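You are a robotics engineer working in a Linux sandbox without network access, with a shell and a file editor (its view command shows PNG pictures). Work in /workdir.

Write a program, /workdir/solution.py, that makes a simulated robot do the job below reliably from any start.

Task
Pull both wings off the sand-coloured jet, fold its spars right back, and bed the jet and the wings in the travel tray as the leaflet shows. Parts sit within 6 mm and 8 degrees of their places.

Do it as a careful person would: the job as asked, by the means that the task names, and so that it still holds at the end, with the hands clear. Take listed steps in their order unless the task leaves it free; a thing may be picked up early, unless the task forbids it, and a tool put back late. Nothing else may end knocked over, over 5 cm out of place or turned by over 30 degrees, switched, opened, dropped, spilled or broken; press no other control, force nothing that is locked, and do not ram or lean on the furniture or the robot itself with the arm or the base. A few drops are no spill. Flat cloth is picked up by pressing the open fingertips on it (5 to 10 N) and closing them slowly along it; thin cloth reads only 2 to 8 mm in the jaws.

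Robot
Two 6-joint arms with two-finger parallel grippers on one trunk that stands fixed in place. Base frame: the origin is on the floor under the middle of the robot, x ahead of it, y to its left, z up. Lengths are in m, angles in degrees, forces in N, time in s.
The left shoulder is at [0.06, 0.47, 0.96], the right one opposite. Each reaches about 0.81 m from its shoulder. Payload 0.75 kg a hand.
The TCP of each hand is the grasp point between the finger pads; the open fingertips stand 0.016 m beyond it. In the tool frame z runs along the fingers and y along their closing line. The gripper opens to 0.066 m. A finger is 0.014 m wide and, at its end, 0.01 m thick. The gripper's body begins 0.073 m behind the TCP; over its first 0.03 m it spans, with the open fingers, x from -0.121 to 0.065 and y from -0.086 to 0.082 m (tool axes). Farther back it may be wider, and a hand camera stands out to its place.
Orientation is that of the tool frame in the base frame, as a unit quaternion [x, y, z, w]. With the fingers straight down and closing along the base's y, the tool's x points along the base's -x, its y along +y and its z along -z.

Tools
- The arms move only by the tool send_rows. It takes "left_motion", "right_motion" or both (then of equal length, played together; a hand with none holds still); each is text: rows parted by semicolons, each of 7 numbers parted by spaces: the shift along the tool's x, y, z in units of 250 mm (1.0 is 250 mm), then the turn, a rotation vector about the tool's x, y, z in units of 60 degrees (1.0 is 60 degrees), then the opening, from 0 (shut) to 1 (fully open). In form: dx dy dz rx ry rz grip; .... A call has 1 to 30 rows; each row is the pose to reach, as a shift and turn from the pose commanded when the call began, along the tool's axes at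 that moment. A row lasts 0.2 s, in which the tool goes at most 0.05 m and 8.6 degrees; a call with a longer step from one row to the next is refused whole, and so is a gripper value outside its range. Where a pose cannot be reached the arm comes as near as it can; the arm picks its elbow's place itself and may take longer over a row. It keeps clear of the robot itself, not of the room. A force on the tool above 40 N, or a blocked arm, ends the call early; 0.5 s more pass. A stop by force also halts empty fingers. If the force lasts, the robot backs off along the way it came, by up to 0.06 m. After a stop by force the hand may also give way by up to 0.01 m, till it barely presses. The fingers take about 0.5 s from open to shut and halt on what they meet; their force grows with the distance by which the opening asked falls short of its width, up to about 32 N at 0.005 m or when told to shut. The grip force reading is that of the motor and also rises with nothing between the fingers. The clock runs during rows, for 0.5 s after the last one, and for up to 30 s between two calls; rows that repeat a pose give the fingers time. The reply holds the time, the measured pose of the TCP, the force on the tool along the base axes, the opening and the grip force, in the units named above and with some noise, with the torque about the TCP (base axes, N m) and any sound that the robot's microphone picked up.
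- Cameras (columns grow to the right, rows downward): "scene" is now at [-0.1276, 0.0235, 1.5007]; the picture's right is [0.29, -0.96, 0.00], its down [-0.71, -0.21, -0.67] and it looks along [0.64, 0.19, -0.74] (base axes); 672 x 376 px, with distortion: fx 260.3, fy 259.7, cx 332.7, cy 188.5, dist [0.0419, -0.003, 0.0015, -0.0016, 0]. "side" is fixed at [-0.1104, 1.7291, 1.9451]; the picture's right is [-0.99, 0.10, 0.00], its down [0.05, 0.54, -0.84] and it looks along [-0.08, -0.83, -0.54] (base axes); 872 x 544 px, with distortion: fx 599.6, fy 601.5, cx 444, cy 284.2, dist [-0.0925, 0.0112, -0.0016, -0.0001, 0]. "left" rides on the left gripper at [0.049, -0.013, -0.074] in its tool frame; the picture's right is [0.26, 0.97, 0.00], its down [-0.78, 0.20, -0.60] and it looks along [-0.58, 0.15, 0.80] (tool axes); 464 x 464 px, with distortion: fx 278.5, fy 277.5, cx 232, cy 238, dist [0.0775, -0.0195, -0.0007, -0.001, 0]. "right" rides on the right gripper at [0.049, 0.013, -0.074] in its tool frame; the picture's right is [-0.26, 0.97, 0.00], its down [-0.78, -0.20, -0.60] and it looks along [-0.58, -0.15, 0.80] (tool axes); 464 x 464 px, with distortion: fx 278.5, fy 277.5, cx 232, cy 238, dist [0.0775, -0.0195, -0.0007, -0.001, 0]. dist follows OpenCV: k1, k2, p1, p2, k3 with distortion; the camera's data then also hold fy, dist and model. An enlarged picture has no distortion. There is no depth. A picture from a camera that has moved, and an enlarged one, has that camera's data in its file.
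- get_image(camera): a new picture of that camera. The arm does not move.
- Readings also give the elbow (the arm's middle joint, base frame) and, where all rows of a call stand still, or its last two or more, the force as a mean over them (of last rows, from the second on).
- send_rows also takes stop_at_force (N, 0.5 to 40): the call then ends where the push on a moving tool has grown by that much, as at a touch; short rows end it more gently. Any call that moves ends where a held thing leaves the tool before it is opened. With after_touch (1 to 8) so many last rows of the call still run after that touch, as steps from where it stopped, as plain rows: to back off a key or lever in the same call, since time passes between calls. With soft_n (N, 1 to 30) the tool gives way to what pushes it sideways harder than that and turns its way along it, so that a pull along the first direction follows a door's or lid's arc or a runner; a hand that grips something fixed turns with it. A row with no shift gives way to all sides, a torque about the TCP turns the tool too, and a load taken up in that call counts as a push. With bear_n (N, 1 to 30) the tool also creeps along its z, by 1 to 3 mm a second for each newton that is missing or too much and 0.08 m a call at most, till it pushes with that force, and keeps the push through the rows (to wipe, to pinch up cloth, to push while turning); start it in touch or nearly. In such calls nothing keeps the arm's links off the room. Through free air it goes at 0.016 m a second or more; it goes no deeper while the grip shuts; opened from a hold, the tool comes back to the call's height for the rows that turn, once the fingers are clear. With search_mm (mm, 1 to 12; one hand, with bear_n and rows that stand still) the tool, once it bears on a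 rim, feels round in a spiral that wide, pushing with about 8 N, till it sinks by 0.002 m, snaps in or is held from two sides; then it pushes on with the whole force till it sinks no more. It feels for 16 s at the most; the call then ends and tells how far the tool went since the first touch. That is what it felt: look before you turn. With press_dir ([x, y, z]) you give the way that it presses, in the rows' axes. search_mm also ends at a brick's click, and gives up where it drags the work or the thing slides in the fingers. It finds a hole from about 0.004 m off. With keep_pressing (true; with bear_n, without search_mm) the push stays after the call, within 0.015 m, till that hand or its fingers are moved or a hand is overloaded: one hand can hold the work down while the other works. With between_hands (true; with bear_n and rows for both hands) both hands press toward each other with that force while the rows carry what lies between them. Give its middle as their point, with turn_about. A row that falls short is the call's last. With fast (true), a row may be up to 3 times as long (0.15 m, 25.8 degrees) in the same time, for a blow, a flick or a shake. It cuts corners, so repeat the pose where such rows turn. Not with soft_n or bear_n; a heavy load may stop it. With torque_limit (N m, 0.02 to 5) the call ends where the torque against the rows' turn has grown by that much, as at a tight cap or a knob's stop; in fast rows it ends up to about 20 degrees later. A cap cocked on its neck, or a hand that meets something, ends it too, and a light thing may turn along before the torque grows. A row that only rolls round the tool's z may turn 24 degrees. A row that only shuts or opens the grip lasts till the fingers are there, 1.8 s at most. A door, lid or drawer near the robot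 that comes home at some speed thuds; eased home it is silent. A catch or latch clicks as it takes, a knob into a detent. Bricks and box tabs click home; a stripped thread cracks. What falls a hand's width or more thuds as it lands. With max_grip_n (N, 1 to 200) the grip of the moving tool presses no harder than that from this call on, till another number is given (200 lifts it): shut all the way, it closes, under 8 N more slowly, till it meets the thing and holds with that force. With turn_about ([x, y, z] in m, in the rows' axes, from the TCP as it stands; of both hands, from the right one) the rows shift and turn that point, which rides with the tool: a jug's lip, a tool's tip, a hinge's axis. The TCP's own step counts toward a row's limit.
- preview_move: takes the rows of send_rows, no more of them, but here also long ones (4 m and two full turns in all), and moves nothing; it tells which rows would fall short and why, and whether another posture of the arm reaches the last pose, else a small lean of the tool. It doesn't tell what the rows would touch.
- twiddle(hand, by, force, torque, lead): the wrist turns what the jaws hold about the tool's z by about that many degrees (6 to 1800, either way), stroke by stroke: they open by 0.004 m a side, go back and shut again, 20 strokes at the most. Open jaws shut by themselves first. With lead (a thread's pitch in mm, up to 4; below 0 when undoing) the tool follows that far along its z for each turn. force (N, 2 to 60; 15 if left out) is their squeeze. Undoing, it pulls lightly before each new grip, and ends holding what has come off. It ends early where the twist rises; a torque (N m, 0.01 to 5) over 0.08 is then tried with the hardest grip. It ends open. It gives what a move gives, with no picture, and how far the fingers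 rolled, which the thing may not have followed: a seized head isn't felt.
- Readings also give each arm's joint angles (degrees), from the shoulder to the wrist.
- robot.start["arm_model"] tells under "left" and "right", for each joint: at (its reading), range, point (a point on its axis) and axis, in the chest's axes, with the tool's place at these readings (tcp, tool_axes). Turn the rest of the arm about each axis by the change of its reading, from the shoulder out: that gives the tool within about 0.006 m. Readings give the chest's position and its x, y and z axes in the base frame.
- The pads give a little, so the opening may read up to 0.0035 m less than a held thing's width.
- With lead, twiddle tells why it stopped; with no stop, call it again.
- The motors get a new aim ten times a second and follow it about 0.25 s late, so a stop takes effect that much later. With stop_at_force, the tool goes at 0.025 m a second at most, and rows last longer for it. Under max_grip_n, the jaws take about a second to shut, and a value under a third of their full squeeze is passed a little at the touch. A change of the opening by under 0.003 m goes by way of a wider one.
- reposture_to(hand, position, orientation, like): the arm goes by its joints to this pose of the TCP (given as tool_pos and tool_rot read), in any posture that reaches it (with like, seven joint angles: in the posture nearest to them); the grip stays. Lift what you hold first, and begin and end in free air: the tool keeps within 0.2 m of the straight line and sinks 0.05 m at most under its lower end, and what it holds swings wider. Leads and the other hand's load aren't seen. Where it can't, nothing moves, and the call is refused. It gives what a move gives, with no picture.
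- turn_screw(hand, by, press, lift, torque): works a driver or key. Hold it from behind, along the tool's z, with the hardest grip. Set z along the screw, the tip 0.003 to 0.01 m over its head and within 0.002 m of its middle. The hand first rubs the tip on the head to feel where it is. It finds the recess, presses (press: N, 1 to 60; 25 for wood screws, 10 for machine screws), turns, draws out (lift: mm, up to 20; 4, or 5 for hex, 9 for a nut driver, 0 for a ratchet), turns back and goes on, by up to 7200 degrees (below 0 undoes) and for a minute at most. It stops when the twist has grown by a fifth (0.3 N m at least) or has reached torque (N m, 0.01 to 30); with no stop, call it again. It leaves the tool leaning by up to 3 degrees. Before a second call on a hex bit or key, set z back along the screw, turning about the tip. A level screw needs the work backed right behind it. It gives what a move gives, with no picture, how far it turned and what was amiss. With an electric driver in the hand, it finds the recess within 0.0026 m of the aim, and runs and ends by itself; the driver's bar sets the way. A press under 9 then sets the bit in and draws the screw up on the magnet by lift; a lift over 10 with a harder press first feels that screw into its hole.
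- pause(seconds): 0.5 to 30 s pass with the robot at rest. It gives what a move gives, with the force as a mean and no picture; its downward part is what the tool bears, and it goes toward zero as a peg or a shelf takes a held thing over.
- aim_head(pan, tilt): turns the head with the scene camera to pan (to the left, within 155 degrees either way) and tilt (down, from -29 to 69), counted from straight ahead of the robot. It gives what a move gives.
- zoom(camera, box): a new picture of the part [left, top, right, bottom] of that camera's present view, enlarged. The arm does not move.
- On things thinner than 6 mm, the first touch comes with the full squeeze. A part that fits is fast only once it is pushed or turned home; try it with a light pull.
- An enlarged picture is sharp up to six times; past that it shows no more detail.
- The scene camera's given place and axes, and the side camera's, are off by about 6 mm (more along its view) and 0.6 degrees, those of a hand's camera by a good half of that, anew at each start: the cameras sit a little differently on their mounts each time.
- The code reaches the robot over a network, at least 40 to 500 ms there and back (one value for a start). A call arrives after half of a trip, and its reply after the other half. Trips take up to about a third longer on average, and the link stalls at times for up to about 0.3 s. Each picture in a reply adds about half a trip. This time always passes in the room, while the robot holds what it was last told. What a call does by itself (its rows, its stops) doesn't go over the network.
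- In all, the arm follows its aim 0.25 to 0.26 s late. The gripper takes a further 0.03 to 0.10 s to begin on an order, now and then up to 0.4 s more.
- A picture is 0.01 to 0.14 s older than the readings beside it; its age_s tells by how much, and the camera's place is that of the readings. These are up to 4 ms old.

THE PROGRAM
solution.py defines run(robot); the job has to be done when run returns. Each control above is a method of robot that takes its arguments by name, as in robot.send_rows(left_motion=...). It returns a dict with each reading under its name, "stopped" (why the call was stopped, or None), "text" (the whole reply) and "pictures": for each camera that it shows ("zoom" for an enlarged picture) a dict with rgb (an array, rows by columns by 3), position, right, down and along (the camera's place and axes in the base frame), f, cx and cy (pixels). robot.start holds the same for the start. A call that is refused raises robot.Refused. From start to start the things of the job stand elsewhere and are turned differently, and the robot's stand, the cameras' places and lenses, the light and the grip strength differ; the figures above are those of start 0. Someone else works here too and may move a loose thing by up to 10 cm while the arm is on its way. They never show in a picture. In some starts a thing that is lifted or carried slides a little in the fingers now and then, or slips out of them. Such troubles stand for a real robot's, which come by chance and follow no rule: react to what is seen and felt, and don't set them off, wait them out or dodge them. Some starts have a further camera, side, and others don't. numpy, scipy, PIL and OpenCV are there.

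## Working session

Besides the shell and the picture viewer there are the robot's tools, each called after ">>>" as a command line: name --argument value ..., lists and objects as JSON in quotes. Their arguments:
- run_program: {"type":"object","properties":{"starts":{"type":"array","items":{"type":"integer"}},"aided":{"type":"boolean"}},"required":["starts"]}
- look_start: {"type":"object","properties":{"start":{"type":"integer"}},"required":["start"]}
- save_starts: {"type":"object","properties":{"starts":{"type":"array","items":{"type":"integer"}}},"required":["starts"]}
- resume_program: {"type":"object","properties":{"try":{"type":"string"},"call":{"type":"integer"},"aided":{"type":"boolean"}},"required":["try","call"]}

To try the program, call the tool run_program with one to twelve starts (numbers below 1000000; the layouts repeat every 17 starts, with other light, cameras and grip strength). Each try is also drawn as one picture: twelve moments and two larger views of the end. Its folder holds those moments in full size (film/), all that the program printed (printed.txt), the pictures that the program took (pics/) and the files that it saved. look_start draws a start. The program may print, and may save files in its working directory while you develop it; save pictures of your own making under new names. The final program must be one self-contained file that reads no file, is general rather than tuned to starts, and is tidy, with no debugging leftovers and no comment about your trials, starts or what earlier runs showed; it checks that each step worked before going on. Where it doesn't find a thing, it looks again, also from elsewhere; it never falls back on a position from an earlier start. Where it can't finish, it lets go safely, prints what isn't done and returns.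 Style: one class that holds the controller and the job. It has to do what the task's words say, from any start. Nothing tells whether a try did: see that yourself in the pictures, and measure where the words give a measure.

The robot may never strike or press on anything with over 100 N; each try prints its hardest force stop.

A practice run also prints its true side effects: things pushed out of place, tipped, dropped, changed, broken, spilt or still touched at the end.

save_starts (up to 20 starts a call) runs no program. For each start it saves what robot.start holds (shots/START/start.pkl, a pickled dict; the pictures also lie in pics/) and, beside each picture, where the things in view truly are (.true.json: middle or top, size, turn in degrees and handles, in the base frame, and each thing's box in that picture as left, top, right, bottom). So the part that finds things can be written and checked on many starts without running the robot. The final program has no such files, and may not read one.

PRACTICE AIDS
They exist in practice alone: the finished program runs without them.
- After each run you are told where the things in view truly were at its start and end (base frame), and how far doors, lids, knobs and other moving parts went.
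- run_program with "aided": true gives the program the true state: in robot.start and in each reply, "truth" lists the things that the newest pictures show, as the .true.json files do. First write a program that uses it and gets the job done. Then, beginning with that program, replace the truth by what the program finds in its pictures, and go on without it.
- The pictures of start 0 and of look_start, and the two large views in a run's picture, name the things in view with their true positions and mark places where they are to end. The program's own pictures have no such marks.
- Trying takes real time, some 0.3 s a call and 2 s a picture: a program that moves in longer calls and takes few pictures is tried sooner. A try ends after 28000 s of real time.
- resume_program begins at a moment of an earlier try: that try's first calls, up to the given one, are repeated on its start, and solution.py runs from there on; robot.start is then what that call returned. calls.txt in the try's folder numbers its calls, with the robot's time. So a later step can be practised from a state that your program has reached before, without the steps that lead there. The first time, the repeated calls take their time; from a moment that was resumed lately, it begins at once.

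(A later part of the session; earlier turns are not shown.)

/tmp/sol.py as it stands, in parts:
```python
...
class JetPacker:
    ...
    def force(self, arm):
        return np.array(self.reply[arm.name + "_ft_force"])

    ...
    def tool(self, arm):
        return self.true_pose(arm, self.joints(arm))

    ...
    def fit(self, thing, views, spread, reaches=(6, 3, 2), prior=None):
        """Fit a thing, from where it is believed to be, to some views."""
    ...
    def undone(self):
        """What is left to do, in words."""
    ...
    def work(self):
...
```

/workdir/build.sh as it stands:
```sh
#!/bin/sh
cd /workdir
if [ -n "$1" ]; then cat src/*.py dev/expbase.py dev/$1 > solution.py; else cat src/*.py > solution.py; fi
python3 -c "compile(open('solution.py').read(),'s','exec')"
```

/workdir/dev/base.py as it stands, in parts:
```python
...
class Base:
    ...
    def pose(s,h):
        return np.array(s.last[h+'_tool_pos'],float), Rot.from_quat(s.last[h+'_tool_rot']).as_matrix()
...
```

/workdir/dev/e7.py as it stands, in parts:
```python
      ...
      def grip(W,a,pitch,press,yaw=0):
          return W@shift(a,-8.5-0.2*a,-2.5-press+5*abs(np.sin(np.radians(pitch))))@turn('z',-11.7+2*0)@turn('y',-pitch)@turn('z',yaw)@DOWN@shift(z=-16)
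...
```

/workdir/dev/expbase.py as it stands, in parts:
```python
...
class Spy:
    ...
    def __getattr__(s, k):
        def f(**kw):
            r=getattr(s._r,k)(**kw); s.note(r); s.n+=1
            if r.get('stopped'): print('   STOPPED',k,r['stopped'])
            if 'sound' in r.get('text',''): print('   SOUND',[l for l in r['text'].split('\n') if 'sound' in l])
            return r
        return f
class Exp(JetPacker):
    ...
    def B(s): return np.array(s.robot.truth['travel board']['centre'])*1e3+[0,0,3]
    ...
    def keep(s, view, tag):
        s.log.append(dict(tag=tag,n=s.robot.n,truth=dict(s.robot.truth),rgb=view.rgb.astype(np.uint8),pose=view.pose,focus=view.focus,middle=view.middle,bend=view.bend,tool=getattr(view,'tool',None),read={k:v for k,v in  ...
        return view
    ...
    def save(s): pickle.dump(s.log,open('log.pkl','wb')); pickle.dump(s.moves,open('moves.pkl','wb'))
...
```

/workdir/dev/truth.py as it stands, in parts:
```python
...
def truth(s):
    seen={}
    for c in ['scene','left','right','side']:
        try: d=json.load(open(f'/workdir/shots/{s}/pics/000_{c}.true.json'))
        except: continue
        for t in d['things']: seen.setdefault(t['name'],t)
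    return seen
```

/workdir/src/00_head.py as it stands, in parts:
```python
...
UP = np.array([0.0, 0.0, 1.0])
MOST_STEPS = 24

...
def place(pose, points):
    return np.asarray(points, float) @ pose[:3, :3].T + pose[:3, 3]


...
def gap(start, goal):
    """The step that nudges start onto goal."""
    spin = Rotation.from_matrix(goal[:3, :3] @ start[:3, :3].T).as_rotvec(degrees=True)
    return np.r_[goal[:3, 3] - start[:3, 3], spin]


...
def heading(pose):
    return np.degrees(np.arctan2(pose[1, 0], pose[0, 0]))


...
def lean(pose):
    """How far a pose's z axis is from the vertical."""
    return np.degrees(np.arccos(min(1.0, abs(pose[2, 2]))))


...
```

View /workdir/start0/pics/000_scene.png

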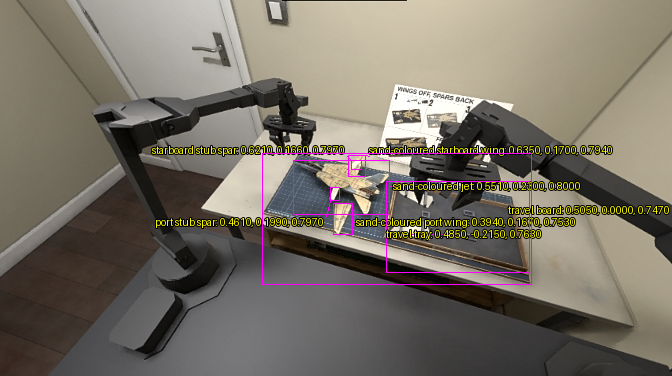

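```bash
cd /workdir && ls; ls runs 2>/dev/null | tail -3; ls -d */ ; cat dev/showlog.py; cat dev/e8.py | head -40; python3 - <<'E'
import json
d=json.load(open('/workdir/shots/4/pics/000_scene.true.json'))
for t in d['things']: print(t)
print({k:v for k,v in d.items() if k!='things'})
E
```

```text
build.sh
dev
pics
runs
shots
solution.py
src
start0
v
020_start4
021_start16
021_start4
dev/
pics/
runs/
shots/
src/
start0/
v/
import pickle,sys,cv2,numpy as np
def grid(ims,cols,out,scale=1,labels=None):
    ims=[cv2.resize(i,None,fx=scale,fy=scale,interpolation=cv2.INTER_CUBIC if scale>1 else cv2.INTER_AREA) if scale!=1 else i.copy() for i in ims]
    H=max(i.shape[0] for i in ims); W=max(i.shape[1] for i in ims)
    rows=(len(ims)+cols-1)//cols
    M=np.zeros((rows*H,cols*W,3),np.uint8)
    for k,i in enumerate(ims):
        if labels: cv2.putText(i,str(labels[k]),(4,14),0,0.5,(255,0,0),1)
        M[k//cols*H:k//cols*H+i.shape[0],k%cols*W:k%cols*W+i.shape[1]]=i
    cv2.imwrite(out,M[...,::-1])
if __name__=='__main__':
    L=pickle.load(open(sys.argv[1],'rb'))
    idx=eval(sys.argv[5])
    grid([L[i]['rgb'] for i in idx],int(sys.argv[3]),sys.argv[2],float(sys.argv[4]),[f"{i} {L[i]['tag']}" for i in idx])
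def experiment(e):
    import time
    t=time.time(); c=time.process_time(); x=0
    while time.process_time()-c<0.1: x+=1
    f=open('res.txt','w'); print('wall for 5 s cpu',time.time()-t,x,file=f)
    e.begin(e.right); e.begin(e.left); e.find_workplace(); R=e.right; e.find_fingers(R)
    print({k:v for k,v in e.reply.items() if k.startswith('right')},file=f)
    e.travel(R,shift(-120,-200,230)@DOWN); e.look(R,'a')
    rng=np.random.default_rng(0)
    for P in (shift(-90,-95,70)@turn('z',78)@DOWN, shift(30,-105,70)@turn('z',78)@turn('y',-24)@DOWN):
        if not e.reaches(R,P): print('no reach',file=f); continue
        e.travel(R,shift(z=40)@P); e.look(R,'b'); print(e.joints(R),file=f)
        for k in range(8):
            T=shift(*rng.normal(0,2,3))@P if k%4!=3 else shift(z=-10)@T
            n=len(e.moves); d=e.settle(R,T,0.6,8)
            hist=[np.linalg.norm(e.true_pose(R,m['read'])[:3,3]-T[:3,3]) for m in e.moves[n:]]
            v=e.hand_view(R); print(np.array(hist),'true miss',gap(T,e.tool(R)),'%.2f'%v.fit.score,file=f,flush=True)
        for k in range(1):
            e.move(R,shift(*rng.normal(0,3,3))@P); h=[]; a=e.reading(R)
            for i in range(5): e.reply=e.robot.pause(seconds=0.5); h.append(apart(a,e.reading(R))[0])
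            print('creep',np.array(h),file=f)
        print(R.trim.round(2).tolist(),file=f)
{'name': 'sand-coloured jet', 'centre': [0.497, 0.278, 0.8], 'size': [0.38, 0.219, 0.1], 'yaw': -133.0, 'tilt': 0, 'foot_top_z': [0.75, 0.85], 'box': [302, 114, 385, 203]}
{'name': 'sand-coloured port wing', 'centre': [0.347, 0.118, 0.753], 'size': [0.065, 0.13, 0.005], 'yaw': -101.0, 'tilt': 0, 'foot_top_z': [0.75, 0.755], 'box': [353, 187, 377, 226]}
{'name': 'sand-coloured starboard wing', 'centre': [0.585, 0.119, 0.753], 'size': [0.065, 0.13, 0.005], 'yaw': -90.0, 'tilt': 0, 'foot_top_z': [0.75, 0.755], 'box': [365, 137, 392, 164]}
{'name': 'travel board', 'centre': [0.455, -0.05, 0.747], 'size': [0.86, 0.34, 0.015], 'yaw': -90.0, 'tilt': 0, 'foot_top_z': [0.74, 0.755], 'box': [269, 124, 594, 297]}
{'name': 'port stub spar', 'centre': [0.405, 0.298, 0.797], 'handles': [[0.384, 0.31, 0.797]], 'moves': 'turns', 'axis': [0.0, 0.0, 1.0], 'pivot': [0.427, 0.285, 0.797], 'now': 0.0, 'shut_open': [48.0, 0.0], 'box': [298, 159, 318, 172]}
{'name': 'travel tray', 'centre': [0.435, -0.265, 0.763], 'size': [0.41, 0.246, 0.027], 'yaw': -90.0, 'tilt': 0, 'foot_top_z': [0.75, 0.777], 'box': [418, 164, 594, 283]}
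{'name': 'starboard stub spar', 'centre': [0.524, 0.187, 0.797], 'handles': [[0.538, 0.168, 0.797]], 'moves': 'turns', 'axis': [0.0, 0.0, -1.0], 'pivot': [0.509, 0.209, 0.797], 'now': 0.0, 'shut_open': [48.0, 0.0], 'box': [349, 143, 367, 151]}
{'time_s': 0.0}
```

```bash
cd /workdir; ls runs/021_start4; cat > dev/full.py <<'E'

import time, traceback
class Full(Exp):
    def __init__(s, robot):
        s.out=open('res.txt','w'); s.depth=0; s.t0=time.time(); s.lastview=None; super().__init__(robot); s.robot.out=s.out
    def w(s,*a): print(f'[{s.robot.n:3d} {s.reply.get("t",0):5.0f}s]','  '*s.depth+' '.join(str(x) for x in a),file=s.out,flush=True)
    def name_of(s,th): return {'jet':'sand-coloured jet','tray':'travel tray'}.get(th.name,'sand-coloured '+th.name)
    def cmp(s,th):
        if th is None: return 'none'
        b=f'{th.name} {th.pose[:3,3]} h{heading(th.pose):.1f} t{np.degrees(np.arccos(np.clip(th.pose[2,2],-1,1))):.1f}'
        t=s.robot.truth.get(s.name_of(th))
        if not t or 'travel board' not in s.robot.truth: return b
        c=np.array(t['centre'])*1e3-s.B(); mid=place(th.pose,(0,0,50)) if th.name=='jet' else th.pose[:3,3]+(0,0,13.5*(th.name=='tray'))
        return b+f' | err {mid-c} dh{(heading(th.pose)-t["yaw"]-90+180)%360-180:.1f} tt{t["tilt"]}'
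    def shoot(s,camera,box=None):
        v=super().shoot(camera,box); v.cam=camera; return v
    def hand_view(s,arm):
        v=super().hand_view(arm); s.keep(v,arm.name); s.state()
        s.w(f'view {len(s.log)-1} {arm.name} {"ok" if v.sure else "UNSURE"} {v.fit.score:.2f} n{v.fit.support.sum():.0f}',v.fit.step); return v
    def scene_view(s,p):
        v=super().scene_view(p); s.keep(v,'scene'); s.state(); return v
    def state(s):
        s.log[-1]['things']={t.name:t.pose.copy() for t in (s.tray,s.jet,*s.wings.values()) if t is not None}; s.log[-1]['spars']=dict(s.spars); s.log[-1]['gains']=dict(s.gains)
        s.log[-1]['loads']=[a.load and a.load.name for a in s.arms]
    def follow(s,arm,thing,*a,**k):
        before=thing.pose
        try: f=super().follow(arm,thing,*a,**k)
        except Trouble: s.w('follow FAILED',s.cmp(thing)); raise
        s.log[-1]['after']=(thing.name,thing.pose.copy())
        s.w(f'follow {f.score:.2f} n{f.support.sum():.0f} step{gap(before,thing.pose)}',s.cmp(thing)); return f
    def settle(s,arm,pose,*a,**k):
        n=s.robot.n; d=super().settle(arm,pose,*a,**k); s.w(f'settle {pose[:3,3]} x{s.robot.n-n} miss {gap(pose,s.tool(arm))} F{s.force(arm)}'); return d
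    def set_jaws(s,arm,o,**k):
        r=super().set_jaws(arm,o,**k); s.w(f'jaws {o:.1f} -> {r:.1f} gf {s.reply[arm.name+"_gripper_force"]} tool {s.tool(arm)[:3,3]} F{s.force(arm)}'); return r
    def survey(s,*a,**k):
        r=super().survey(*a,**k)
        for th in (s.tray,s.jet,*s.wings.values()): s.w('  =',s.cmp(th),*([f'level{th.level:d} sc{th.score:.2f} w{th.worth:.2f}'] if th is not None and 'wing' in th.name else []))
        s.w('  = spars',s.spars,[s.robot.truth.get(n+' stub spar',{}).get('now') for n in ('port','starboard')],s.undone()); return r
    def plan(s,thing,*a,**k):
        t=time.process_time(); arm,grip,goal=super().plan(thing,*a,**k)
        s.w(f'plan {thing.name} {arm.name} {grip.key} -> {goal[:3,3]} h{heading(goal):.0f} t{lean(goal):.0f} {time.process_time()-t:.1f}s'); return arm,grip,goal
def _trace(name):
    def f(s,*a,**k):
        d=lambda x: getattr(x,'name',None) or getattr(x,'key',None) or (x if np.ndim(x)==0 else '.')
        s.w(name.upper(),*[d(x) for x in a]); s.depth+=1
        try: return getattr(super(Traced,s),name)(*a,**k)
        except Trouble as e:
            if not hasattr(e,'told'): e.told=1; s.w('!!',type(e).__name__,e); print(' ',s.robot.n,name,type(e).__name__,e)
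            raise
        finally: s.depth-=1
    return f
class Traced(Full): pass
for _n in TRACED if 'TRACED' in globals() else 'start_up survey calibrate pick release lift hover set_wing_down set_jet_down take_off lay_aside bring_jet_nearer fold drag turn_over stow recover push_off nudge_home'.split():
    if hasattr(JetPacker,_n): setattr(Traced,_n,_trace(_n))
def run(robot):
    e=Traced(robot)
    try: e.work()
    except BaseException: traceback.print_exc(file=e.out); raise
    finally: e.w('end; wall %.0f cpu %.0f'%(time.time()-e.t0,time.process_time())); print('calls',e.robot.n,'wall %.0f cpu %.0f'%(time.time()-e.t0,time.process_time())); e.save()
E
python3 - <<'E'
import re
p='/workdir/dev/expbase.py'; s=open(p).read()
s=s.replace("if r.get('stopped'): print('   STOPPED',k,r['stopped'])","if r.get('stopped'): print('   STOPPED',s.n,k,r['stopped'],file=getattr(s,'__dict__').get('out'))")
s=s.replace("if 'sound' in r.get('text',''): print('   SOUND',[l for l in r['text'].split('\\n') if 'sound' in l])","if 'sound' in r.get('text',''): print('   SOUND',s.n,[l for l in r['text'].split('\\n') if 'sound' in l],file=s.__dict__.get('out'))")
open(p,'w').write(s)
E
sed -i 's/^MOST_STEPS = 24/MOST_STEPS = 12/' src/00_head.py; ./build.sh full.py && echo ok
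```

```text
calls.txt
film
film.png
log.pkl
moves.pkl
pics
printed.txt
res.txt
solution.py
ok
```

>>> run_program --starts '[4,8]' --aided true

```text
start 4: the program ran to its end; ended at 490 s after 196 calls; force stops 0; side effects: show jet is still touched; picture: runs/022_start4/film.png
truly, at the start (base frame, m): sand-coloured jet middle [0.497, 0.278, 0.8], turned -133.0 degrees; sand-coloured port wing middle [0.347, 0.118, 0.753], turned -101.0 degrees; sand-coloured starboard wing middle [0.585, 0.119, 0.753], turned -90.0 degrees; travel board middle [0.455, -0.05, 0.747], turned -90.0 degrees; port stub spar middle [0.405, 0.298, 0.797], turned to 0.0 degrees (shut 48.0, open 0.0); travel tray middle [0.435, -0.265, 0.763], turned -90.0 degrees; starboard stub spar middle [0.524, 0.187, 0.797], turned to 0.0 degrees (shut 48.0, open 0.0)
truly, at the end (base frame, m): sand-coloured jet middle [0.262, -0.383, 0.825], turned 59.0 degrees; sand-coloured port wing middle [0.337, 0.098, 0.753], turned -101.0 degrees; sand-coloured starboard wing middle [0.576, 0.102, 0.753], turned -90.0 degrees; port stub spar middle [0.351, -0.366, 0.797], turned to 47.6 degrees (shut 48.0, open 0.0); starboard stub spar middle [0.238, -0.291, 0.822], turned to 48.0 degrees (shut 48.0, open 0.0)
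truly, parts that move: port stub spar turns from 48 (shut) to 0 (open) degrees: 0 at the start, 0 to 48 on the way, 47.6 at the end; starboard stub spar turns from 48 (shut) to 0 (open) degrees: 0 at the start, 0 to 48 on the way, 48 at the end
  109 set_jet_down Trouble the jet is not where it should be
Trying again: the jet is not where it should be.
  143 set_jet_down Trouble the jet is not where it should be
Trying again: the jet is not where it should be.
  177 set_jet_down Trouble the jet is not where it should be
Trying again: the jet is not where it should be.
Not done: the jet was not found.
calls 196 wall 570 cpu 105

start 8: the program ran to its end; ended at 922 s after 297 calls; force stops 1, the hardest at 40 N; side effects: none; picture: runs/022_start8/film.png
truly, at the start (base frame, m): sand-coloured jet middle [0.485, 0.254, 0.8], turned -95.0 degrees; sand-coloured port wing middle [0.335, 0.128, 0.753], turned -60.0 degrees; sand-coloured starboard wing middle [0.626, 0.131, 0.753], turned -115.0 degrees; port stub spar middle [0.4, 0.212, 0.797], turned to 0.0 degrees (shut 48.0, open 0.0); starboard stub spar middle [0.562, 0.199, 0.797], turned to 0.0 degrees (shut 48.0, open 0.0); travel tray middle [0.435, -0.265, 0.763], turned -90.0 degrees; travel board middle [0.455, -0.05, 0.747], turned -90.0 degrees
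truly, at the end (base frame, m): sand-coloured jet middle [0.436, -0.263, 0.806], turned -90.0 degrees; sand-coloured port wing middle [0.367, -0.132, 0.772], turned 179.0 degrees; sand-coloured starboard wing middle [0.506, -0.132, 0.772], turned 0.0 degrees; port stub spar middle [0.366, -0.328, 0.803], turned to 48.0 degrees (shut 48.0, open 0.0); travel tray middle [0.435, -0.265, 0.763], turned -90.0 degrees; starboard stub spar middle [0.504, -0.329, 0.803], turned to 47.8 degrees (shut 48.0, open 0.0); travel board middle [0.455, -0.05, 0.747], turned -90.0 degrees; travel leaflet middle [0.76, -0.237, 0.873], turned -93.0 degrees
truly, parts that move: port stub spar turns from 48 (shut) to 0 (open) degrees: 0 at the start, 0 to 48 on the way, 48 at the end; starboard stub spar turns from 48 (shut) to 0 (open) degrees: 0 at the start, 0 to 48 on the way, 47.8 at the end
  137 pick Trouble the starboard wing is not where it should be
Trying again: the starboard wing is not where it should be.
  180 pick Trouble the port wing is not where it should be
Trying again: the port wing is not where it should be.
  195 pick Trouble the port wing is not where it should be
Trying again: the port wing is not where it should be.
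  275 pick Trouble the port wing is not where it should be
Trying again: the port wing is not where it should be.
Not done: the port wing is not in its bed.
calls 297 wall 1034 cpu 219
```

```bash
cd /workdir && cut -c1-190 runs/022_start4/res.txt | head -150
```

```text
[  0     0s] START_UP
[ 11     8s]   CALIBRATE right .
[ 15    23s]     view 5 right ok 0.95 n288 [ 11.3 -15.    1.6   0.1  -0.1   0.1]
[ 19    46s]     view 6 right ok 0.83 n353 [ 0.  -0.1 -0.2  0.  -0.2  0. ]
[ 22    61s]     view 7 right ok 0.82 n284 [-3.2 -1.4 -1.1 -0.1  0.  -0.1]
[ 23    66s]   CALIBRATE left .
[ 27    79s]     view 8 left ok 0.76 n301 [-1.7  0.7 -0.6  0.1  0.1  0.1]
[ 31   101s]     view 9 left ok 0.69 n280 [-0.3  1.7 -0.9  0.1 -0.  -0. ]
[ 34   114s]     view 10 left ok 0.48 n102 [-4.1  2.  -1.5 -0.1 -0.1  0.1]
[ 34   114s] SURVEY
[ 37   119s]     = tray [ -20. -215.   -0.] h-0.0 t0.0 | err [ 0.  -0.   0.5] dh-0.0 tt0
[ 37   119s]     = jet [ 41.6 328.8  -0.7] h-42.8 t0.0 | err [-0.4  0.8 -0.7] dh0.2 tt0
[ 37   119s]     = starboard wing [130.6 170.2   2.6] h0.2 t0.2 | err [ 0.6  1.2 -0.4] dh0.2 tt0 level1 sc0.82 w2.60
[ 37   119s]     = port wing [-108.3  168.1    2.6] h-11.2 t0.1 | err [-0.3  0.1 -0.4] dh-0.2 tt0 level1 sc0.86 w2.55
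[ 37   119s]     = spars {-1: np.float64(0.0), 1: np.float64(-0.5)} [0.0, 0.0] ['the port spar is not folded', 'the starboard spar is not folded', 'the jet is not in its bed', 'the port wing
[ 37   119s] FOLD -1
[ 39   132s]   view 13 left ok 0.68 n320 [ 0.4 -0.6  0.4 -0.2 -0.2 -0. ]
[ 39   132s]   follow 0.93 n175 step[-0.4 -0.5  0.9 -0.1 -0.2 -0. ] jet [ 41.2 328.4   0.2] h-42.8 t0.2 | err [-1.   0.4  0.2] dh0.2 tt0
[ 40   135s]   jaws 0.0 -> 0.0 gf 21.2 tool [-47.8 386.5 126.3] F[ 1.7  0.3 -0.6]
[ 41   137s]   settle [-49.4 386.6  73.9] x1 miss [ 0.2 -0.2 -0.3  0.1  0.1 -0.2] F[ 2.4 -1.8 -1.3]
[ 42   140s]   settle [-49.4 386.6  55.9] x1 miss [ 0.   0.6  0.9  0.1 -0.1  0.3] F[-0.6 -0.4 -1.2]
[ 44   149s] SURVEY
[ 47   155s]     = tray [ -20. -215.   -0.] h-0.0 t0.0 | err [ 0.  -0.   0.5] dh-0.0 tt0
[ 47   155s]     = jet [ 41.7 328.9  -0.8] h-42.7 t0.1 | err [-0.3  0.8 -0.8] dh0.3 tt0
[ 47   155s]     = starboard wing [130.6 170.2   2.6] h0.2 t0.2 | err [ 0.6  1.2 -0.4] dh0.2 tt0 level1 sc0.82 w2.61
[ 47   155s]     = port wing [-108.2  168.1    2.6] h-11.3 t0.1 | err [-0.2  0.1 -0.4] dh-0.3 tt0 level1 sc0.86 w2.54
[ 47   155s]     = spars {-1: np.float64(48.5), 1: np.float64(-0.5)} [48.0, 0.0] ['the starboard spar is not folded', 'the jet is not in its bed', 'the port wing is not in its bed', 'the sta
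[ 47   155s] FOLD 1
[ 50   173s]   view 16 left ok 0.69 n336 [ 1.6 -0.6  1.1 -0.  -0.1 -0.1]
[ 50   173s]   follow 0.96 n99 step[-0.7  0.4  0.1 -0.3 -0.1  0.2] jet [ 41.  329.3  -0.6] h-42.6 t0.3 | err [-1.1  1.5 -0.6] dh0.4 tt0
[ 51   175s]   jaws 0.0 -> 0.1 gf 21.1 tool [ 90.5 248.6 120.7] F[ 0.2 -0.5 -0.4]
[ 52   178s]   settle [101.9 244.7  73.6] x1 miss [-0.1  0.3 -1.8  0.1  0.2 -0.2] F[1.3 0.3 0.2]
[ 53   180s]   settle [101.9 244.7  55.6] x1 miss [-0.8  0.8 -0.3  0.2 -0.1 -0.2] F[ 0.8 -0.2  0. ]
[ 55   188s] SURVEY
[ 59   198s]     = tray [ -20.  -215.1   -0. ] h-0.0 t0.0 | err [ 0.  -0.1  0.5] dh-0.0 tt0
[ 59   198s]     = jet [ 41.6 328.8  -0.7] h-42.8 t0.1 | err [-0.4  0.8 -0.7] dh0.2 tt0
[ 59   198s]     = starboard wing [130.6 170.2   2.6] h0.2 t0.2 | err [ 0.6  1.2 -0.4] dh0.2 tt0 level1 sc0.83 w2.63
[ 59   198s]     = port wing [-108.3  168.     2.6] h-11.2 t0.1 | err [-0.3  0.  -0.4] dh-0.2 tt0 level1 sc0.87 w2.56
[ 59   198s]     = spars {-1: np.float64(48.5), 1: np.float64(48.0)} [48.0, 47.8] ['the jet is not in its bed', 'the port wing is not in its bed', 'the starboard wing is not in its bed']
[ 59   198s] STOW jet
[ 59   198s]   plan jet left (0, -1, 35, 1) -> [-80.  80.   0.] h-75 t0 0.4s
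[ 59   198s]   PICK left jet (0, -1, 35, 1)
[ 62   217s]     view 19 left ok 0.78 n157 [-0.8  1.  -0.9  0.4 -0.1  0.1]
[ 62   217s]     follow 0.96 n95 step[ 0.1  0.1  0.3 -0.3 -0.4 -0.1] jet [ 41.8 328.9  -0.4] h-42.9 t0.4 | err [-0.6  1.1 -0.4] dh0.1 tt0
[ 63   220s]     settle [-96.6 230.2  88.4] x1 miss [ 0.1  1.  -1.   0.  -0.   0.3] F[ 0.1  1.1 -0.4]
[ 64   220s]     view 20 left ok 0.78 n72 [ 0.   0.6 -0.5  0.2 -0.1 -0. ]
[ 64   220s]     follow 0.97 n76 step[ 0.2 -0.2  0.1 -0.  -0.2 -0.1] jet [ 42.  328.7  -0.3] h-42.9 t0.7 | err [-0.5  0.9 -0.3] dh0.1 tt0
[ 65   222s]     settle [-85.8 238.1  69.5] x1 miss [-0.2 -0.6 -0.1 -0.2 -0.2  0.1] F[ 0.6 -1.3  0.2]
[ 67   226s]     settle [-80.  242.2  59.8] x2 miss [-0.9  0.2 -0.2  0.2  0.1 -0.1] F[-0.5  2.  -0.3]
[ 68   227s]     jaws 0.0 -> 2.0 gf 26.9 tool [-80.4 242.6  59.9] F[ 0.1 -0.4  1.4]
[ 68   227s]   SET_JET_DOWN left .
[ 68   227s]     LIFT left 20
[ 70   230s]       view 21 left ok 0.77 n47 [ 0.2 -0.   0.1 -0.  -0.  -0. ]
[ 70   230s]       follow 0.85 n56 step[-4.   6.3 17.8  2.3 -1.6  1.2] jet [ 38.  335.   17.5] h-41.7 t3.0 | err [-0.9  1.1 -3.6] dh0.3 tt6
[ 72   232s]     view 22 left ok 0.78 n51 [-0.   0.1  0.1  0.  -0.   0. ]
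[ 72   232s]     follow 0.92 n60 step[ 1.6 -0.9  2.2 -0.8  1.8 -0.8] jet [ 39.6 334.   19.6] h-42.5 t1.4 | err [-1.8  0.9 -1.4] dh0.5 tt2
[ 74   238s]     view 23 left UNSURE 0.52 n19 [ 0.5  0.3 -1.3  0.3 -0.  -0.3]
[ 74   238s]     follow 0.91 n52 step[ -86.5 -187.1    0.6   -0.8    0.6  -24.1] jet [-46.9 146.9  20.2] h-66.6 t0.4 | err [-2.1  0.6  1.2] dh0.4 tt1
[ 76   241s]     view 24 left UNSURE 0.60 n16 [ 0.2  0.3 -0.9  0.3 -0.  -0.3]
[ 76   241s]     follow 0.92 n61 step[-29.  -60.6  -1.6   1.    0.7  -8.6] jet [-75.9  86.3  18.7] h-75.2 t1.4 | err [-2.6  1.1  1.7] dh0.8 tt1
[ 79   248s]     settle [-224.6   73.3   70.8] x3 miss [ 4.4  1.6 -0.3  0.3 -0.   0. ] F[ 4.6 -2.1 -1.5]
[ 80   250s]     RELEASE left 60
[ 81   251s]       jaws 22.3 -> 22.0 gf 0.0 tool [-219.7   73.9   70. ] F[-0.9  0.1  0.2]
[ 83   256s] SURVEY
[ 87   267s]     = tray [ -20. -215.   -0.] h-0.0 t0.1 | err [0.  0.  0.5] dh-0.0 tt0
[ 87   267s]     = jet [-73.9  82.6  -0.3] h-75.3 t0.2 | err [-2.   0.4 -0.3] dh-0.3 tt0
[ 87   267s]     = starboard wing [130.6 170.2   2.6] h0.2 t0.2 | err [ 0.6  1.2 -0.4] dh0.2 tt0 level1 sc0.84 w2.66
[ 87   267s]     = port wing [-108.   168.2    2.5] h-11.3 t0.1 | err [-0.   0.2 -0.5] dh-0.3 tt0 level1 sc0.90 w1.74
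[ 87   267s]     = spars {-1: np.float64(48.5), 1: np.float64(48.5)} [47.9, 48.0] ['the jet is not in its bed', 'the port wing is not in its bed', 'the starboard wing is not in its bed']
[ 87   267s] STOW jet
[ 87   267s]   plan jet right (0, 1, 35, 1) -> [ -19.9 -215.     7. ] h-0 t0 0.9s
[ 87   267s]   PICK right jet (0, 1, 35, 1)
[ 90   287s]     view 27 right ok 0.60 n42 [ 0.8  0.7  0.4 -0.1 -0.2  0.4]
[ 90   287s]     follow 0.94 n80 step[ 0.  -0.2  0.  -0.1 -0.1  0.2] jet [-73.9  82.4  -0.3] h-75.1 t0.3 | err [-2.1  0.3 -0.3] dh-0.1 tt0
[ 91   289s]     settle [-226.3    7.1   88.4] x1 miss [-1.2 -1.6 -1.  -0.   0.2 -0.3] F[ 0.2 -1.8 -0.3]
[ 92   289s]     view 28 right UNSURE 0.34 n10 [ 0.4  0.9  0.5  0.1 -0.  -0. ]
[ 92   289s]     follow 0.95 n60 step[-0.4 -0.2  0.1  0.2  0.  -0. ] jet [-74.2  82.2  -0.2] h-75.2 t0.4 | err [-2.4 -0.1 -0.2] dh-0.2 tt0
[ 96   294s]     settle [-214.5   12.5   69.7] x4 miss [-6.9 -3.1 12.1 -0.2 -0.2  0. ] F[-1.3 -2.3  0.5]
[100   298s]     settle [-208.1   15.6   60. ] x4 miss [-13.   -5.3  21.7  -0.1  -0.1   0. ] F[ 0.3 -2.8  1.2]
[101   299s]     jaws 0.0 -> 2.0 gf 27.3 tool [-220.3    9.8   81.6] F[-0.8 -3.5  1.1]
[101   299s]   SET_JET_DOWN right .
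[101   299s]     LIFT right 20
[103   301s]       view 29 right UNSURE 0.35 n11 [ 0.7 -0.4 -0.3 -0.1 -0.  -0.1]
[103   301s]       follow 0.94 n64 step[ 0.1  0.8  0.8  0.1 -0.4  0.4] jet [-74.2  83.    0.6] h-74.7 t0.7 | err [-2.7 -0.4  0.6] dh0.3 tt0
[105   304s]     view 30 right ok 0.63 n36 [ 0.4  1.5 -0.8  0.1  0.1  0.1]
[106   304s]     follow 0.87 n281 step[ 3.   1.3 28.4 -0.1  0.9 -1. ] jet [-71.1  84.3  29. ] h-75.8 t0.4 | err [-1.9  0.   0. ] dh0.2 tt1
[108   308s]     view 32 right UNSURE 0.27 n18 [-0.6  0.6 -0.1  0.2  0.1 -0.1]
[109   308s]     follow FAILED jet [-35.4 -50.3  20.4] h-107.4 t1.6 | err [  0.9 -50.    6.4] dh-20.4 tt15
[109   308s]     !! Trouble the jet is not where it should be
[109   308s] RECOVER
   STOPPED 110 send_rows stopped in row 3 (right hand): the force on the tool changed by as much as was asked; the commanded pose now lies on the row's line, as far along as the tool got
[110   312s]   RELEASE right
[111   313s]     jaws 26.5 -> 26.5 gf 0.0 tool [-196.6  -29.8   93.4] F[ 0.   2.8 -2.7]
[113   317s] SURVEY
[117   328s]     = tray [ -20.  -214.3    0. ] h-0.4 t0.1 | err [ 0.  -0.3  0.5] dh-0.4 tt0
[117   328s]     = jet [-32.7  -6.8   0.2] h-87.3 t6.0 | err [ 3.3 -0.6 -6.1] dh0.7 tt8
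[117   328s]     = starboard wing [130.7 170.1   2.6] h0.2 t0.2 | err [ 0.7  1.1 -0.4] dh0.2 tt0 level1 sc0.83 w2.63
[117   328s]     = port wing [-108.4  168.     2.6] h-11.2 t0.1 | err [-0.4 -0.  -0.4] dh-0.2 tt0 level1 sc0.89 w2.61
[117   328s]     = spars {-1: np.float64(48.0), 1: np.float64(46.5)} [47.9, 48.0] ['the jet is not in its bed', 'the port wing is not in its bed', 'the starboard wing is not in its bed']
[117   328s] STOW jet
[117   328s]   plan jet right (0, -1, 35, 1) -> [ -20.  -214.3    7. ] h-0 t0 0.6s
[117   328s]   PICK right jet (0, -1, 35, 1)
[120   347s]     view 36 right ok 0.75 n80 [-0.5  0.5  0.4  0.   0.   0.2]
[120   347s]     follow 0.87 n72 step[-5.  -0.6  3.5 -1.4  1.1 -0.2] jet [-37.7  -7.4   3.7] h-87.3 t7.5 | err [-0.7 -0.  -2.8] dh0.7 tt8
[122   352s]     settle [-203.7   29.9   92.1] x2 miss [ 4.3 -1.4  2.9  0.8 -0.2 -1.3] F[ 0.4  0.8 -1.8]
[123   352s]     view 37 right ok 0.85 n55 [ 0.1  0.2  0.3  0.1 -0.   0.1]
[123   352s]     follow 0.84 n51 step[-1.1 -0.5  1.  -0.2  0.1 -0.2] jet [-38.7  -7.9   4.7] h-87.5 t7.7 | err [-1.7 -0.3 -1.7] dh0.5 tt8
[127   356s]     settle [-191.5   26.    74.8] x4 miss [ 0.4 -0.4  4.3  0.4 -0.2 -0.7] F[-0.1 -0.2  1.7]
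[131   360s]     settle [-184.8   23.7   65.1] x4 miss [-6.3  1.6 13.4  0.3 -0.2 -0.8] F[-0.6 -0.3  1. ]
[132   362s]     jaws 0.0 -> 2.0 gf 26.9 tool [-191.3   26.2   77.8] F[-0.2 -0.7  1.5]
[132   362s]   SET_JET_DOWN right .
[132   362s]     LIFT right 20
[134   363s]       view 38 right ok 0.83 n39 [-0.2  0.2 -0.   0.   0.   0. ]
[134   363s]       follow 0.78 n36 step[-0.1  0.5 -0.2  0.2  0.3  0.6] jet [-38.8  -7.4   4.5] h-86.8 t7.6 | err [-1.6  0.1 -1.9] dh1.2 tt8
[136   366s]     view 39 right ok 0.81 n62 [-0.3 -0.1  0.   0.   0.1  0. ]
[137   366s]     follow 0.81 n232 step[ 1.3 -7.6 19.7  6.8 -2.6 -1.4] jet [-37.5 -15.1  24.2] h-88.5 t1.3 | err [-0.5 -0.5 -0.8] dh0.5 tt1
[139   371s]     view 41 right UNSURE 0.36 n32 [ 2.4  0.   0.7  0.  -0.4  0.1]
[140   371s]     follow 0.57 n169 step[ -26.  -116.7   -1.7    1.     1.6  -31.9] jet [ -63.5 -131.8   22.5] h-120.4 t0.7 | err [ -6.9 -11.    1.5] dh0.6 tt1
[142   376s]     view 43 right UNSURE 0.01 n0 [ 0.1 -0.3  0.1 -0.1 -0.  -0. ]
[143   376s]     follow FAILED jet [-113.4 -238.2   22.2] h-157.7 t1.0 | err [-21.9 -20.8   1.2] dh-5.7 tt3
[143   376s]     !! Trouble the jet is not where it should be
[143   376s] RECOVER
   STOPPED 144 send_rows stopped in row 1 (right hand): the force on the tool changed by as much as was asked; the commanded pose now lies on the row's line, as far along as the tool got
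[144   378s]   RELEASE right
[145   379s]     jaws 22.3 -> 22.2 gf 0.1 tool [-143.4  -90.1   95.6] F[-0.7 -3.  -0.2]
[147   384s] SURVEY
[151   394s]     = tray [ -23.7 -214.1   -0. ] h-1.2 t0.1 | err [-3.7  2.9  0.5] dh-1.2 tt0
[151   394s]     = jet [-102.9 -238.4    6.6] h-155.7 t1.1 | err [ -9.9 -18.5   1.6] dh0.3 tt1
[151   394s]     = starboard wing [121.2 152.4   2.6] h0.6 t0.2 | err [ -7.8 -18.6  -0.4] dh0.6 tt0 level1 sc0.83 w2.63
[151   394s]     = port wing [-117.8  148.4    2.6] h-10.8 t0.1 | err [ -7.8 -18.6  -0.4] dh0.2 tt0 level1 sc0.89 w2.61
[151   394s]     = spars {-1: np.float64(48.5), 1: np.float64(48.5)} [48.0, 47.7] ['the jet is not in its bed', 'the port wing is not in its bed', 'the starboard wing is not in its bed']
[151   394s] STOW jet
[151   394s]   plan jet right (0, 1, 45, 1) -> [ -23.7 -214.     7. ] h-1 t0 0.5s
[151   394s]   PICK right jet (0, 1, 45, 1)
[154   410s]     view 47 right UNSURE 0.27 n28 [-0.  -0.9 -0.1 -0.6 -0.1  0.3]
[154   410s]     follow 0.95 n113 step[-1.2  0.5 -0.7 -0.2 -0.2 -0.4] jet [-104.2 -237.9    5.9] h-156.1 t1.3 | err [-11.3 -17.9   0.9] dh-0.1 tt1
[156   414s]     settle [-205.9  -94.    88.5] x2 miss [-0.1  4.6  9.7 -0.5 -0.8 -1. ] F[-0.5 -3.2  1.1]
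[157   414s]     view 48 right UNSURE 0.41 n23 [-0.1 -1.  -0.2 -0.6 -0.   0.3]
[157   414s]     follow 0.96 n106 step[ 0.8 -0.5 -0.4  0.  -0.1  0. ] jet [-103.3 -238.4    5.5] h-156.1 t1.4 | err [-10.5 -18.4   0.4] dh-0.1 tt1
[161   421s]     settle [-196.4 -108.5   72. ] x4 miss [-0.9  3.6 12.  -0.9 -0.8 -1.5] F[-1.  -2.9 -1.6]
[165   428s]     settle [-191.7 -115.8   63.7] x4 miss [ 1.3  4.2 13.  -1.  -0.8 -1.2] F[-0.2 -2.8 -0.6]
[166   430s]     jaws 0.0 -> 2.0 gf 27.6 tool [-191.4 -111.2   77.1] F[-1.1 -2.9  0. ]
[166   430s]   SET_JET_DOWN right .
[166   430s]     LIFT right 20
[168   433s]       view 49 right ok 0.48 n34 [ 0.5  1.3 -0.1 -0.1 -0.2  0.5]
[168   433s]       follow 0.89 n93 step[ 0.2  5.9 32.6 -0.3 -1.2 -1.8] jet [-103.1 -232.4   38.1] h-157.9 t2.6 | err [ -8.4 -17.1  -1. ] dh1.1 tt2
[170   436s]     view 50 right ok 0.54 n30 [ 0.3  0.6  0.6  0.3 -0.2 -0.1]
[171   436s]     follow 0.42 n151 step[-5.4 -7.1 23.2 -1.5  2.5 -0.7] jet [-108.5 -239.5   61.3] h-158.5 t1.8 | err [ -8.6 -18.9  -0.8] dh-0.5 tt1
[173   441s]     view 52 right UNSURE 0.59 n23 [ 0.2  0.6 -0.3  0.3  0.2  0. ]
[174   441s]     follow 0.87 n339 step[-56.7 -64.2   2.4   2.   -1.5 -34. ] jet [-165.2 -303.7   63.7] h167.5 t1.0 | err [ -7.1 -20.5  -1.3] dh-0.5 tt1
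```

View /workdir/runs/022_start8/film.png

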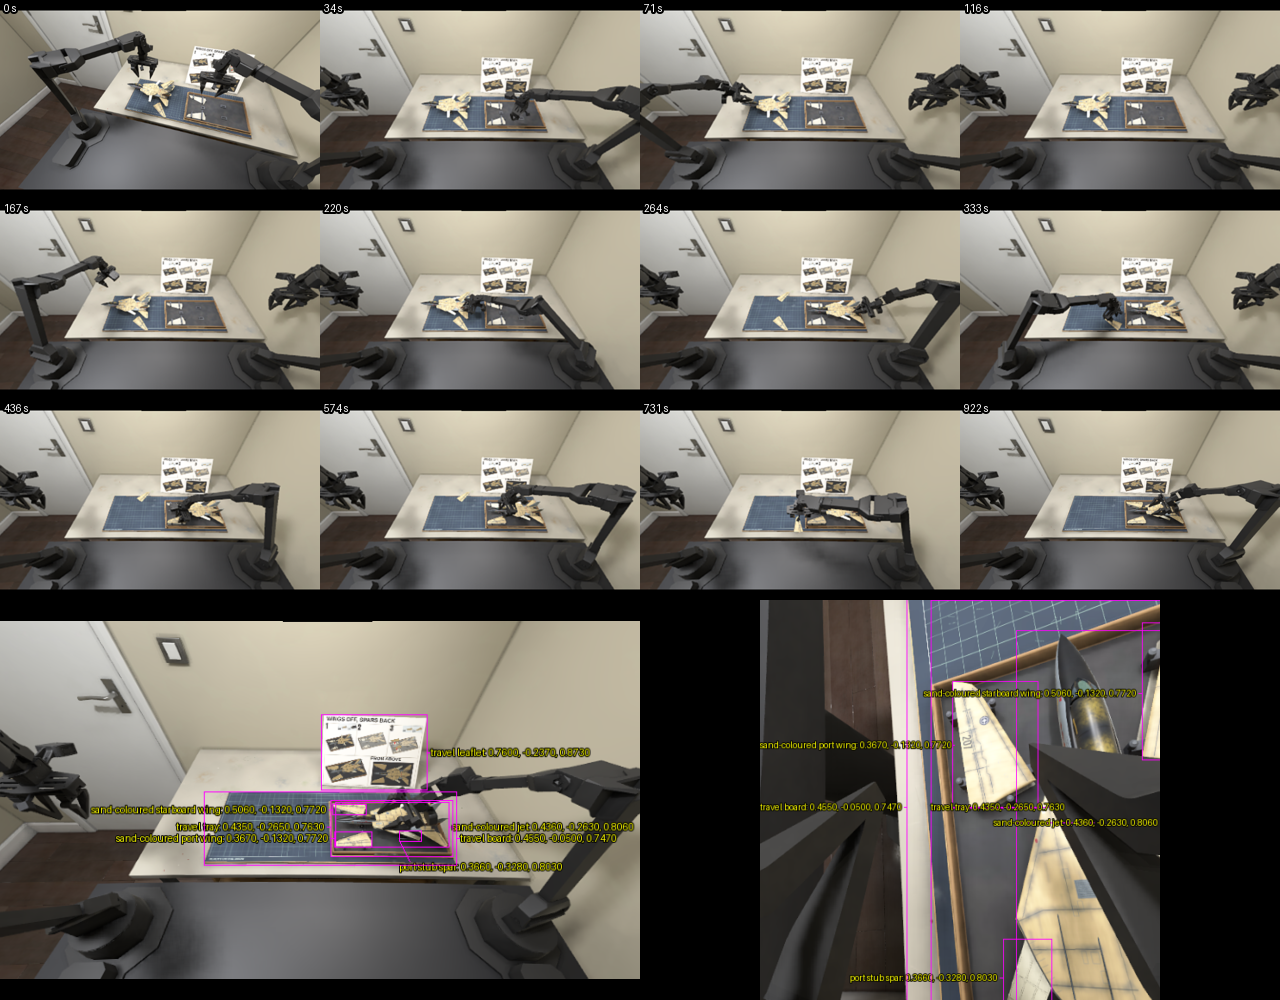

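```bash
cd /workdir && sed -n '92,104p' runs/022_start4/calls.txt | cut -c1-400; python3 - <<'E'
import pickle,numpy as np
np.set_printoptions(precision=1,suppress=True,linewidth=200)
M=pickle.load(open('/workdir/runs/022_start4/moves.pkl','rb'))
for m in M:
    if 88<=m['n']<=112: print(m['n'],m['arm'],m['A'][:3,3],m['R'][:3,3],m['aim'],m['read'],m['F'])
E
```

```text
92 289.7 s get_image
93 291.1 s send_rows
94 292.0 s send_rows
95 293.0 s send_rows
96 293.9 s send_rows
97 294.9 s send_rows
98 295.9 s send_rows
99 296.8 s send_rows
100 297.8 s send_rows
101 299.2 s send_rows
102 301.0 s send_rows
103 301.3 s get_image
104 303.7 s send_rows
89 right [206.2 -34.4 886.7] [204.6 -36.6 877.3] [ 85.4  17.1 112.3 -56.2  41.7 -72.9] [ 85.6  18.3 112.3 -56.   41.9 -73.1] [-0.4 -1.3 -1.1]
91 right [228.2 -23.2 849.3] [226.3 -29.1 839.1] [ 82.2  23.7 110.3 -61.2  37.2 -69. ] [ 82.3  24.6 111.  -61.2  37.2 -68.6] [ 0.2 -1.8 -0.3]
93 right [239.8 -16.4 830.9] [232.  -25.1 833.2] [ 80.6  27.2 108.8 -64.2  35.  -67. ] [ 81.6  26.  110.1 -62.4  36.4 -68.4] [-0.6 -3.2  1.2]
94 right [242.1 -14.9 827.5] [232.1 -24.8 833.1] [ 80.2  27.9 108.5 -64.8  34.5 -66.5] [ 81.6  26.  110.1 -62.4  36.4 -68.4] [-0.7 -2.6  1.5]
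95 right [244.8 -13.6 828.9] [232.1 -24.6 833.2] [ 79.9  27.9 108.2 -64.9  34.2 -66.1] [ 81.6  26.  110.  -62.4  36.4 -68.4] [-1.2 -2.3  1.2]
96 right [245.1 -13.2 829.3] [232.1 -24.8 833.4] [ 79.9  27.9 108.1 -64.9  34.2 -66.1] [ 81.6  26.  110.1 -62.4  36.5 -68.4] [-1.3 -2.3  0.5]
97 right [251.2 -10.  819.3] [232.2 -24.7 833.5] [ 79.1  29.8 107.1 -66.2  33.3 -65.3] [ 81.6  26.  110.  -62.4  36.5 -68.4] [-0.1 -2.4  0.8]
98 right [251.2 -10.  819.3] [232.2 -24.5 833.5] [ 79.1  29.8 107.1 -66.2  33.3 -65.3] [ 81.6  26.  110.  -62.4  36.5 -68.4] [-0.6 -1.5  1.9]
99 right [251.2 -10.  819.3] [232.3 -24.4 833.5] [ 79.1  29.8 107.1 -66.2  33.3 -65.3] [ 81.6  26.  110.  -62.4  36.4 -68.4] [-0.7 -2.   1.2]
100 right [251.2 -10.  819.3] [232.3 -24.  833.3] [ 79.1  29.8 107.1 -66.2  33.3 -65.3] [ 81.6  26.1 109.9 -62.4  36.3 -68.4] [ 0.3 -2.8  1.2]
101 right [251.2 -10.  819.3] [233.1 -24.5 833.2] [ 79.1  29.8 107.1 -66.2  33.3 -65.3] [ 81.5  26.1 109.9 -62.3  36.4 -68.5] [-0.8 -3.5  1.1]
102 right [240.5 -17.  862.2] [233.1 -24.4 833.1] [ 80.7  23.2 108.2 -59.5  37.5 -72.1] [ 81.5  26.1 109.9 -62.3  36.4 -68.5] [-1.1 -1.7  1.2]
104 right [243.1 -17.9 892.7] [237.  -22.7 864.3] [ 80.4  19.8 106.4 -53.4  40.8 -79.3] [ 81.   22.6 107.9 -55.6  39.6 -76. ] [-0.6  0.4 -0.9]
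107 right [277.7 -66.3 894.9] [262.9 -64.5 858.8] [ 78.4  23.6 100.2 -48.8  61.5 -56.1] [ 80.2  27.6 101.4 -49.5  59.5 -56.7] [ 0.5  5.9 -4. ]
110 right [261.1 -61.3 849.6] [261.1 -61.3 849.6] [ 80.8  28.7 102.1 -51.8  57.9 -56.5] [ 80.9  28.7 102.2 -52.   58.  -56.4] [-1.1  0.7  0.4]
111 right [261.1 -61.3 849.6] [262.7 -62.9 849.3] [ 80.8  28.7 102.1 -51.8  57.9 -56.5] [ 80.5  28.7 102.2 -51.6  58.  -55.5] [ 0.   2.8 -2.7]
112 right [261.6 -53.  866.9] [261.1 -53.2 875.5] [ 81.1  27.3 100.8 -51.8  58.8 -56.2] [ 81.1  26.2 100.7 -51.2  59.5 -55.2] [-1.7 -2.   3.8]
```

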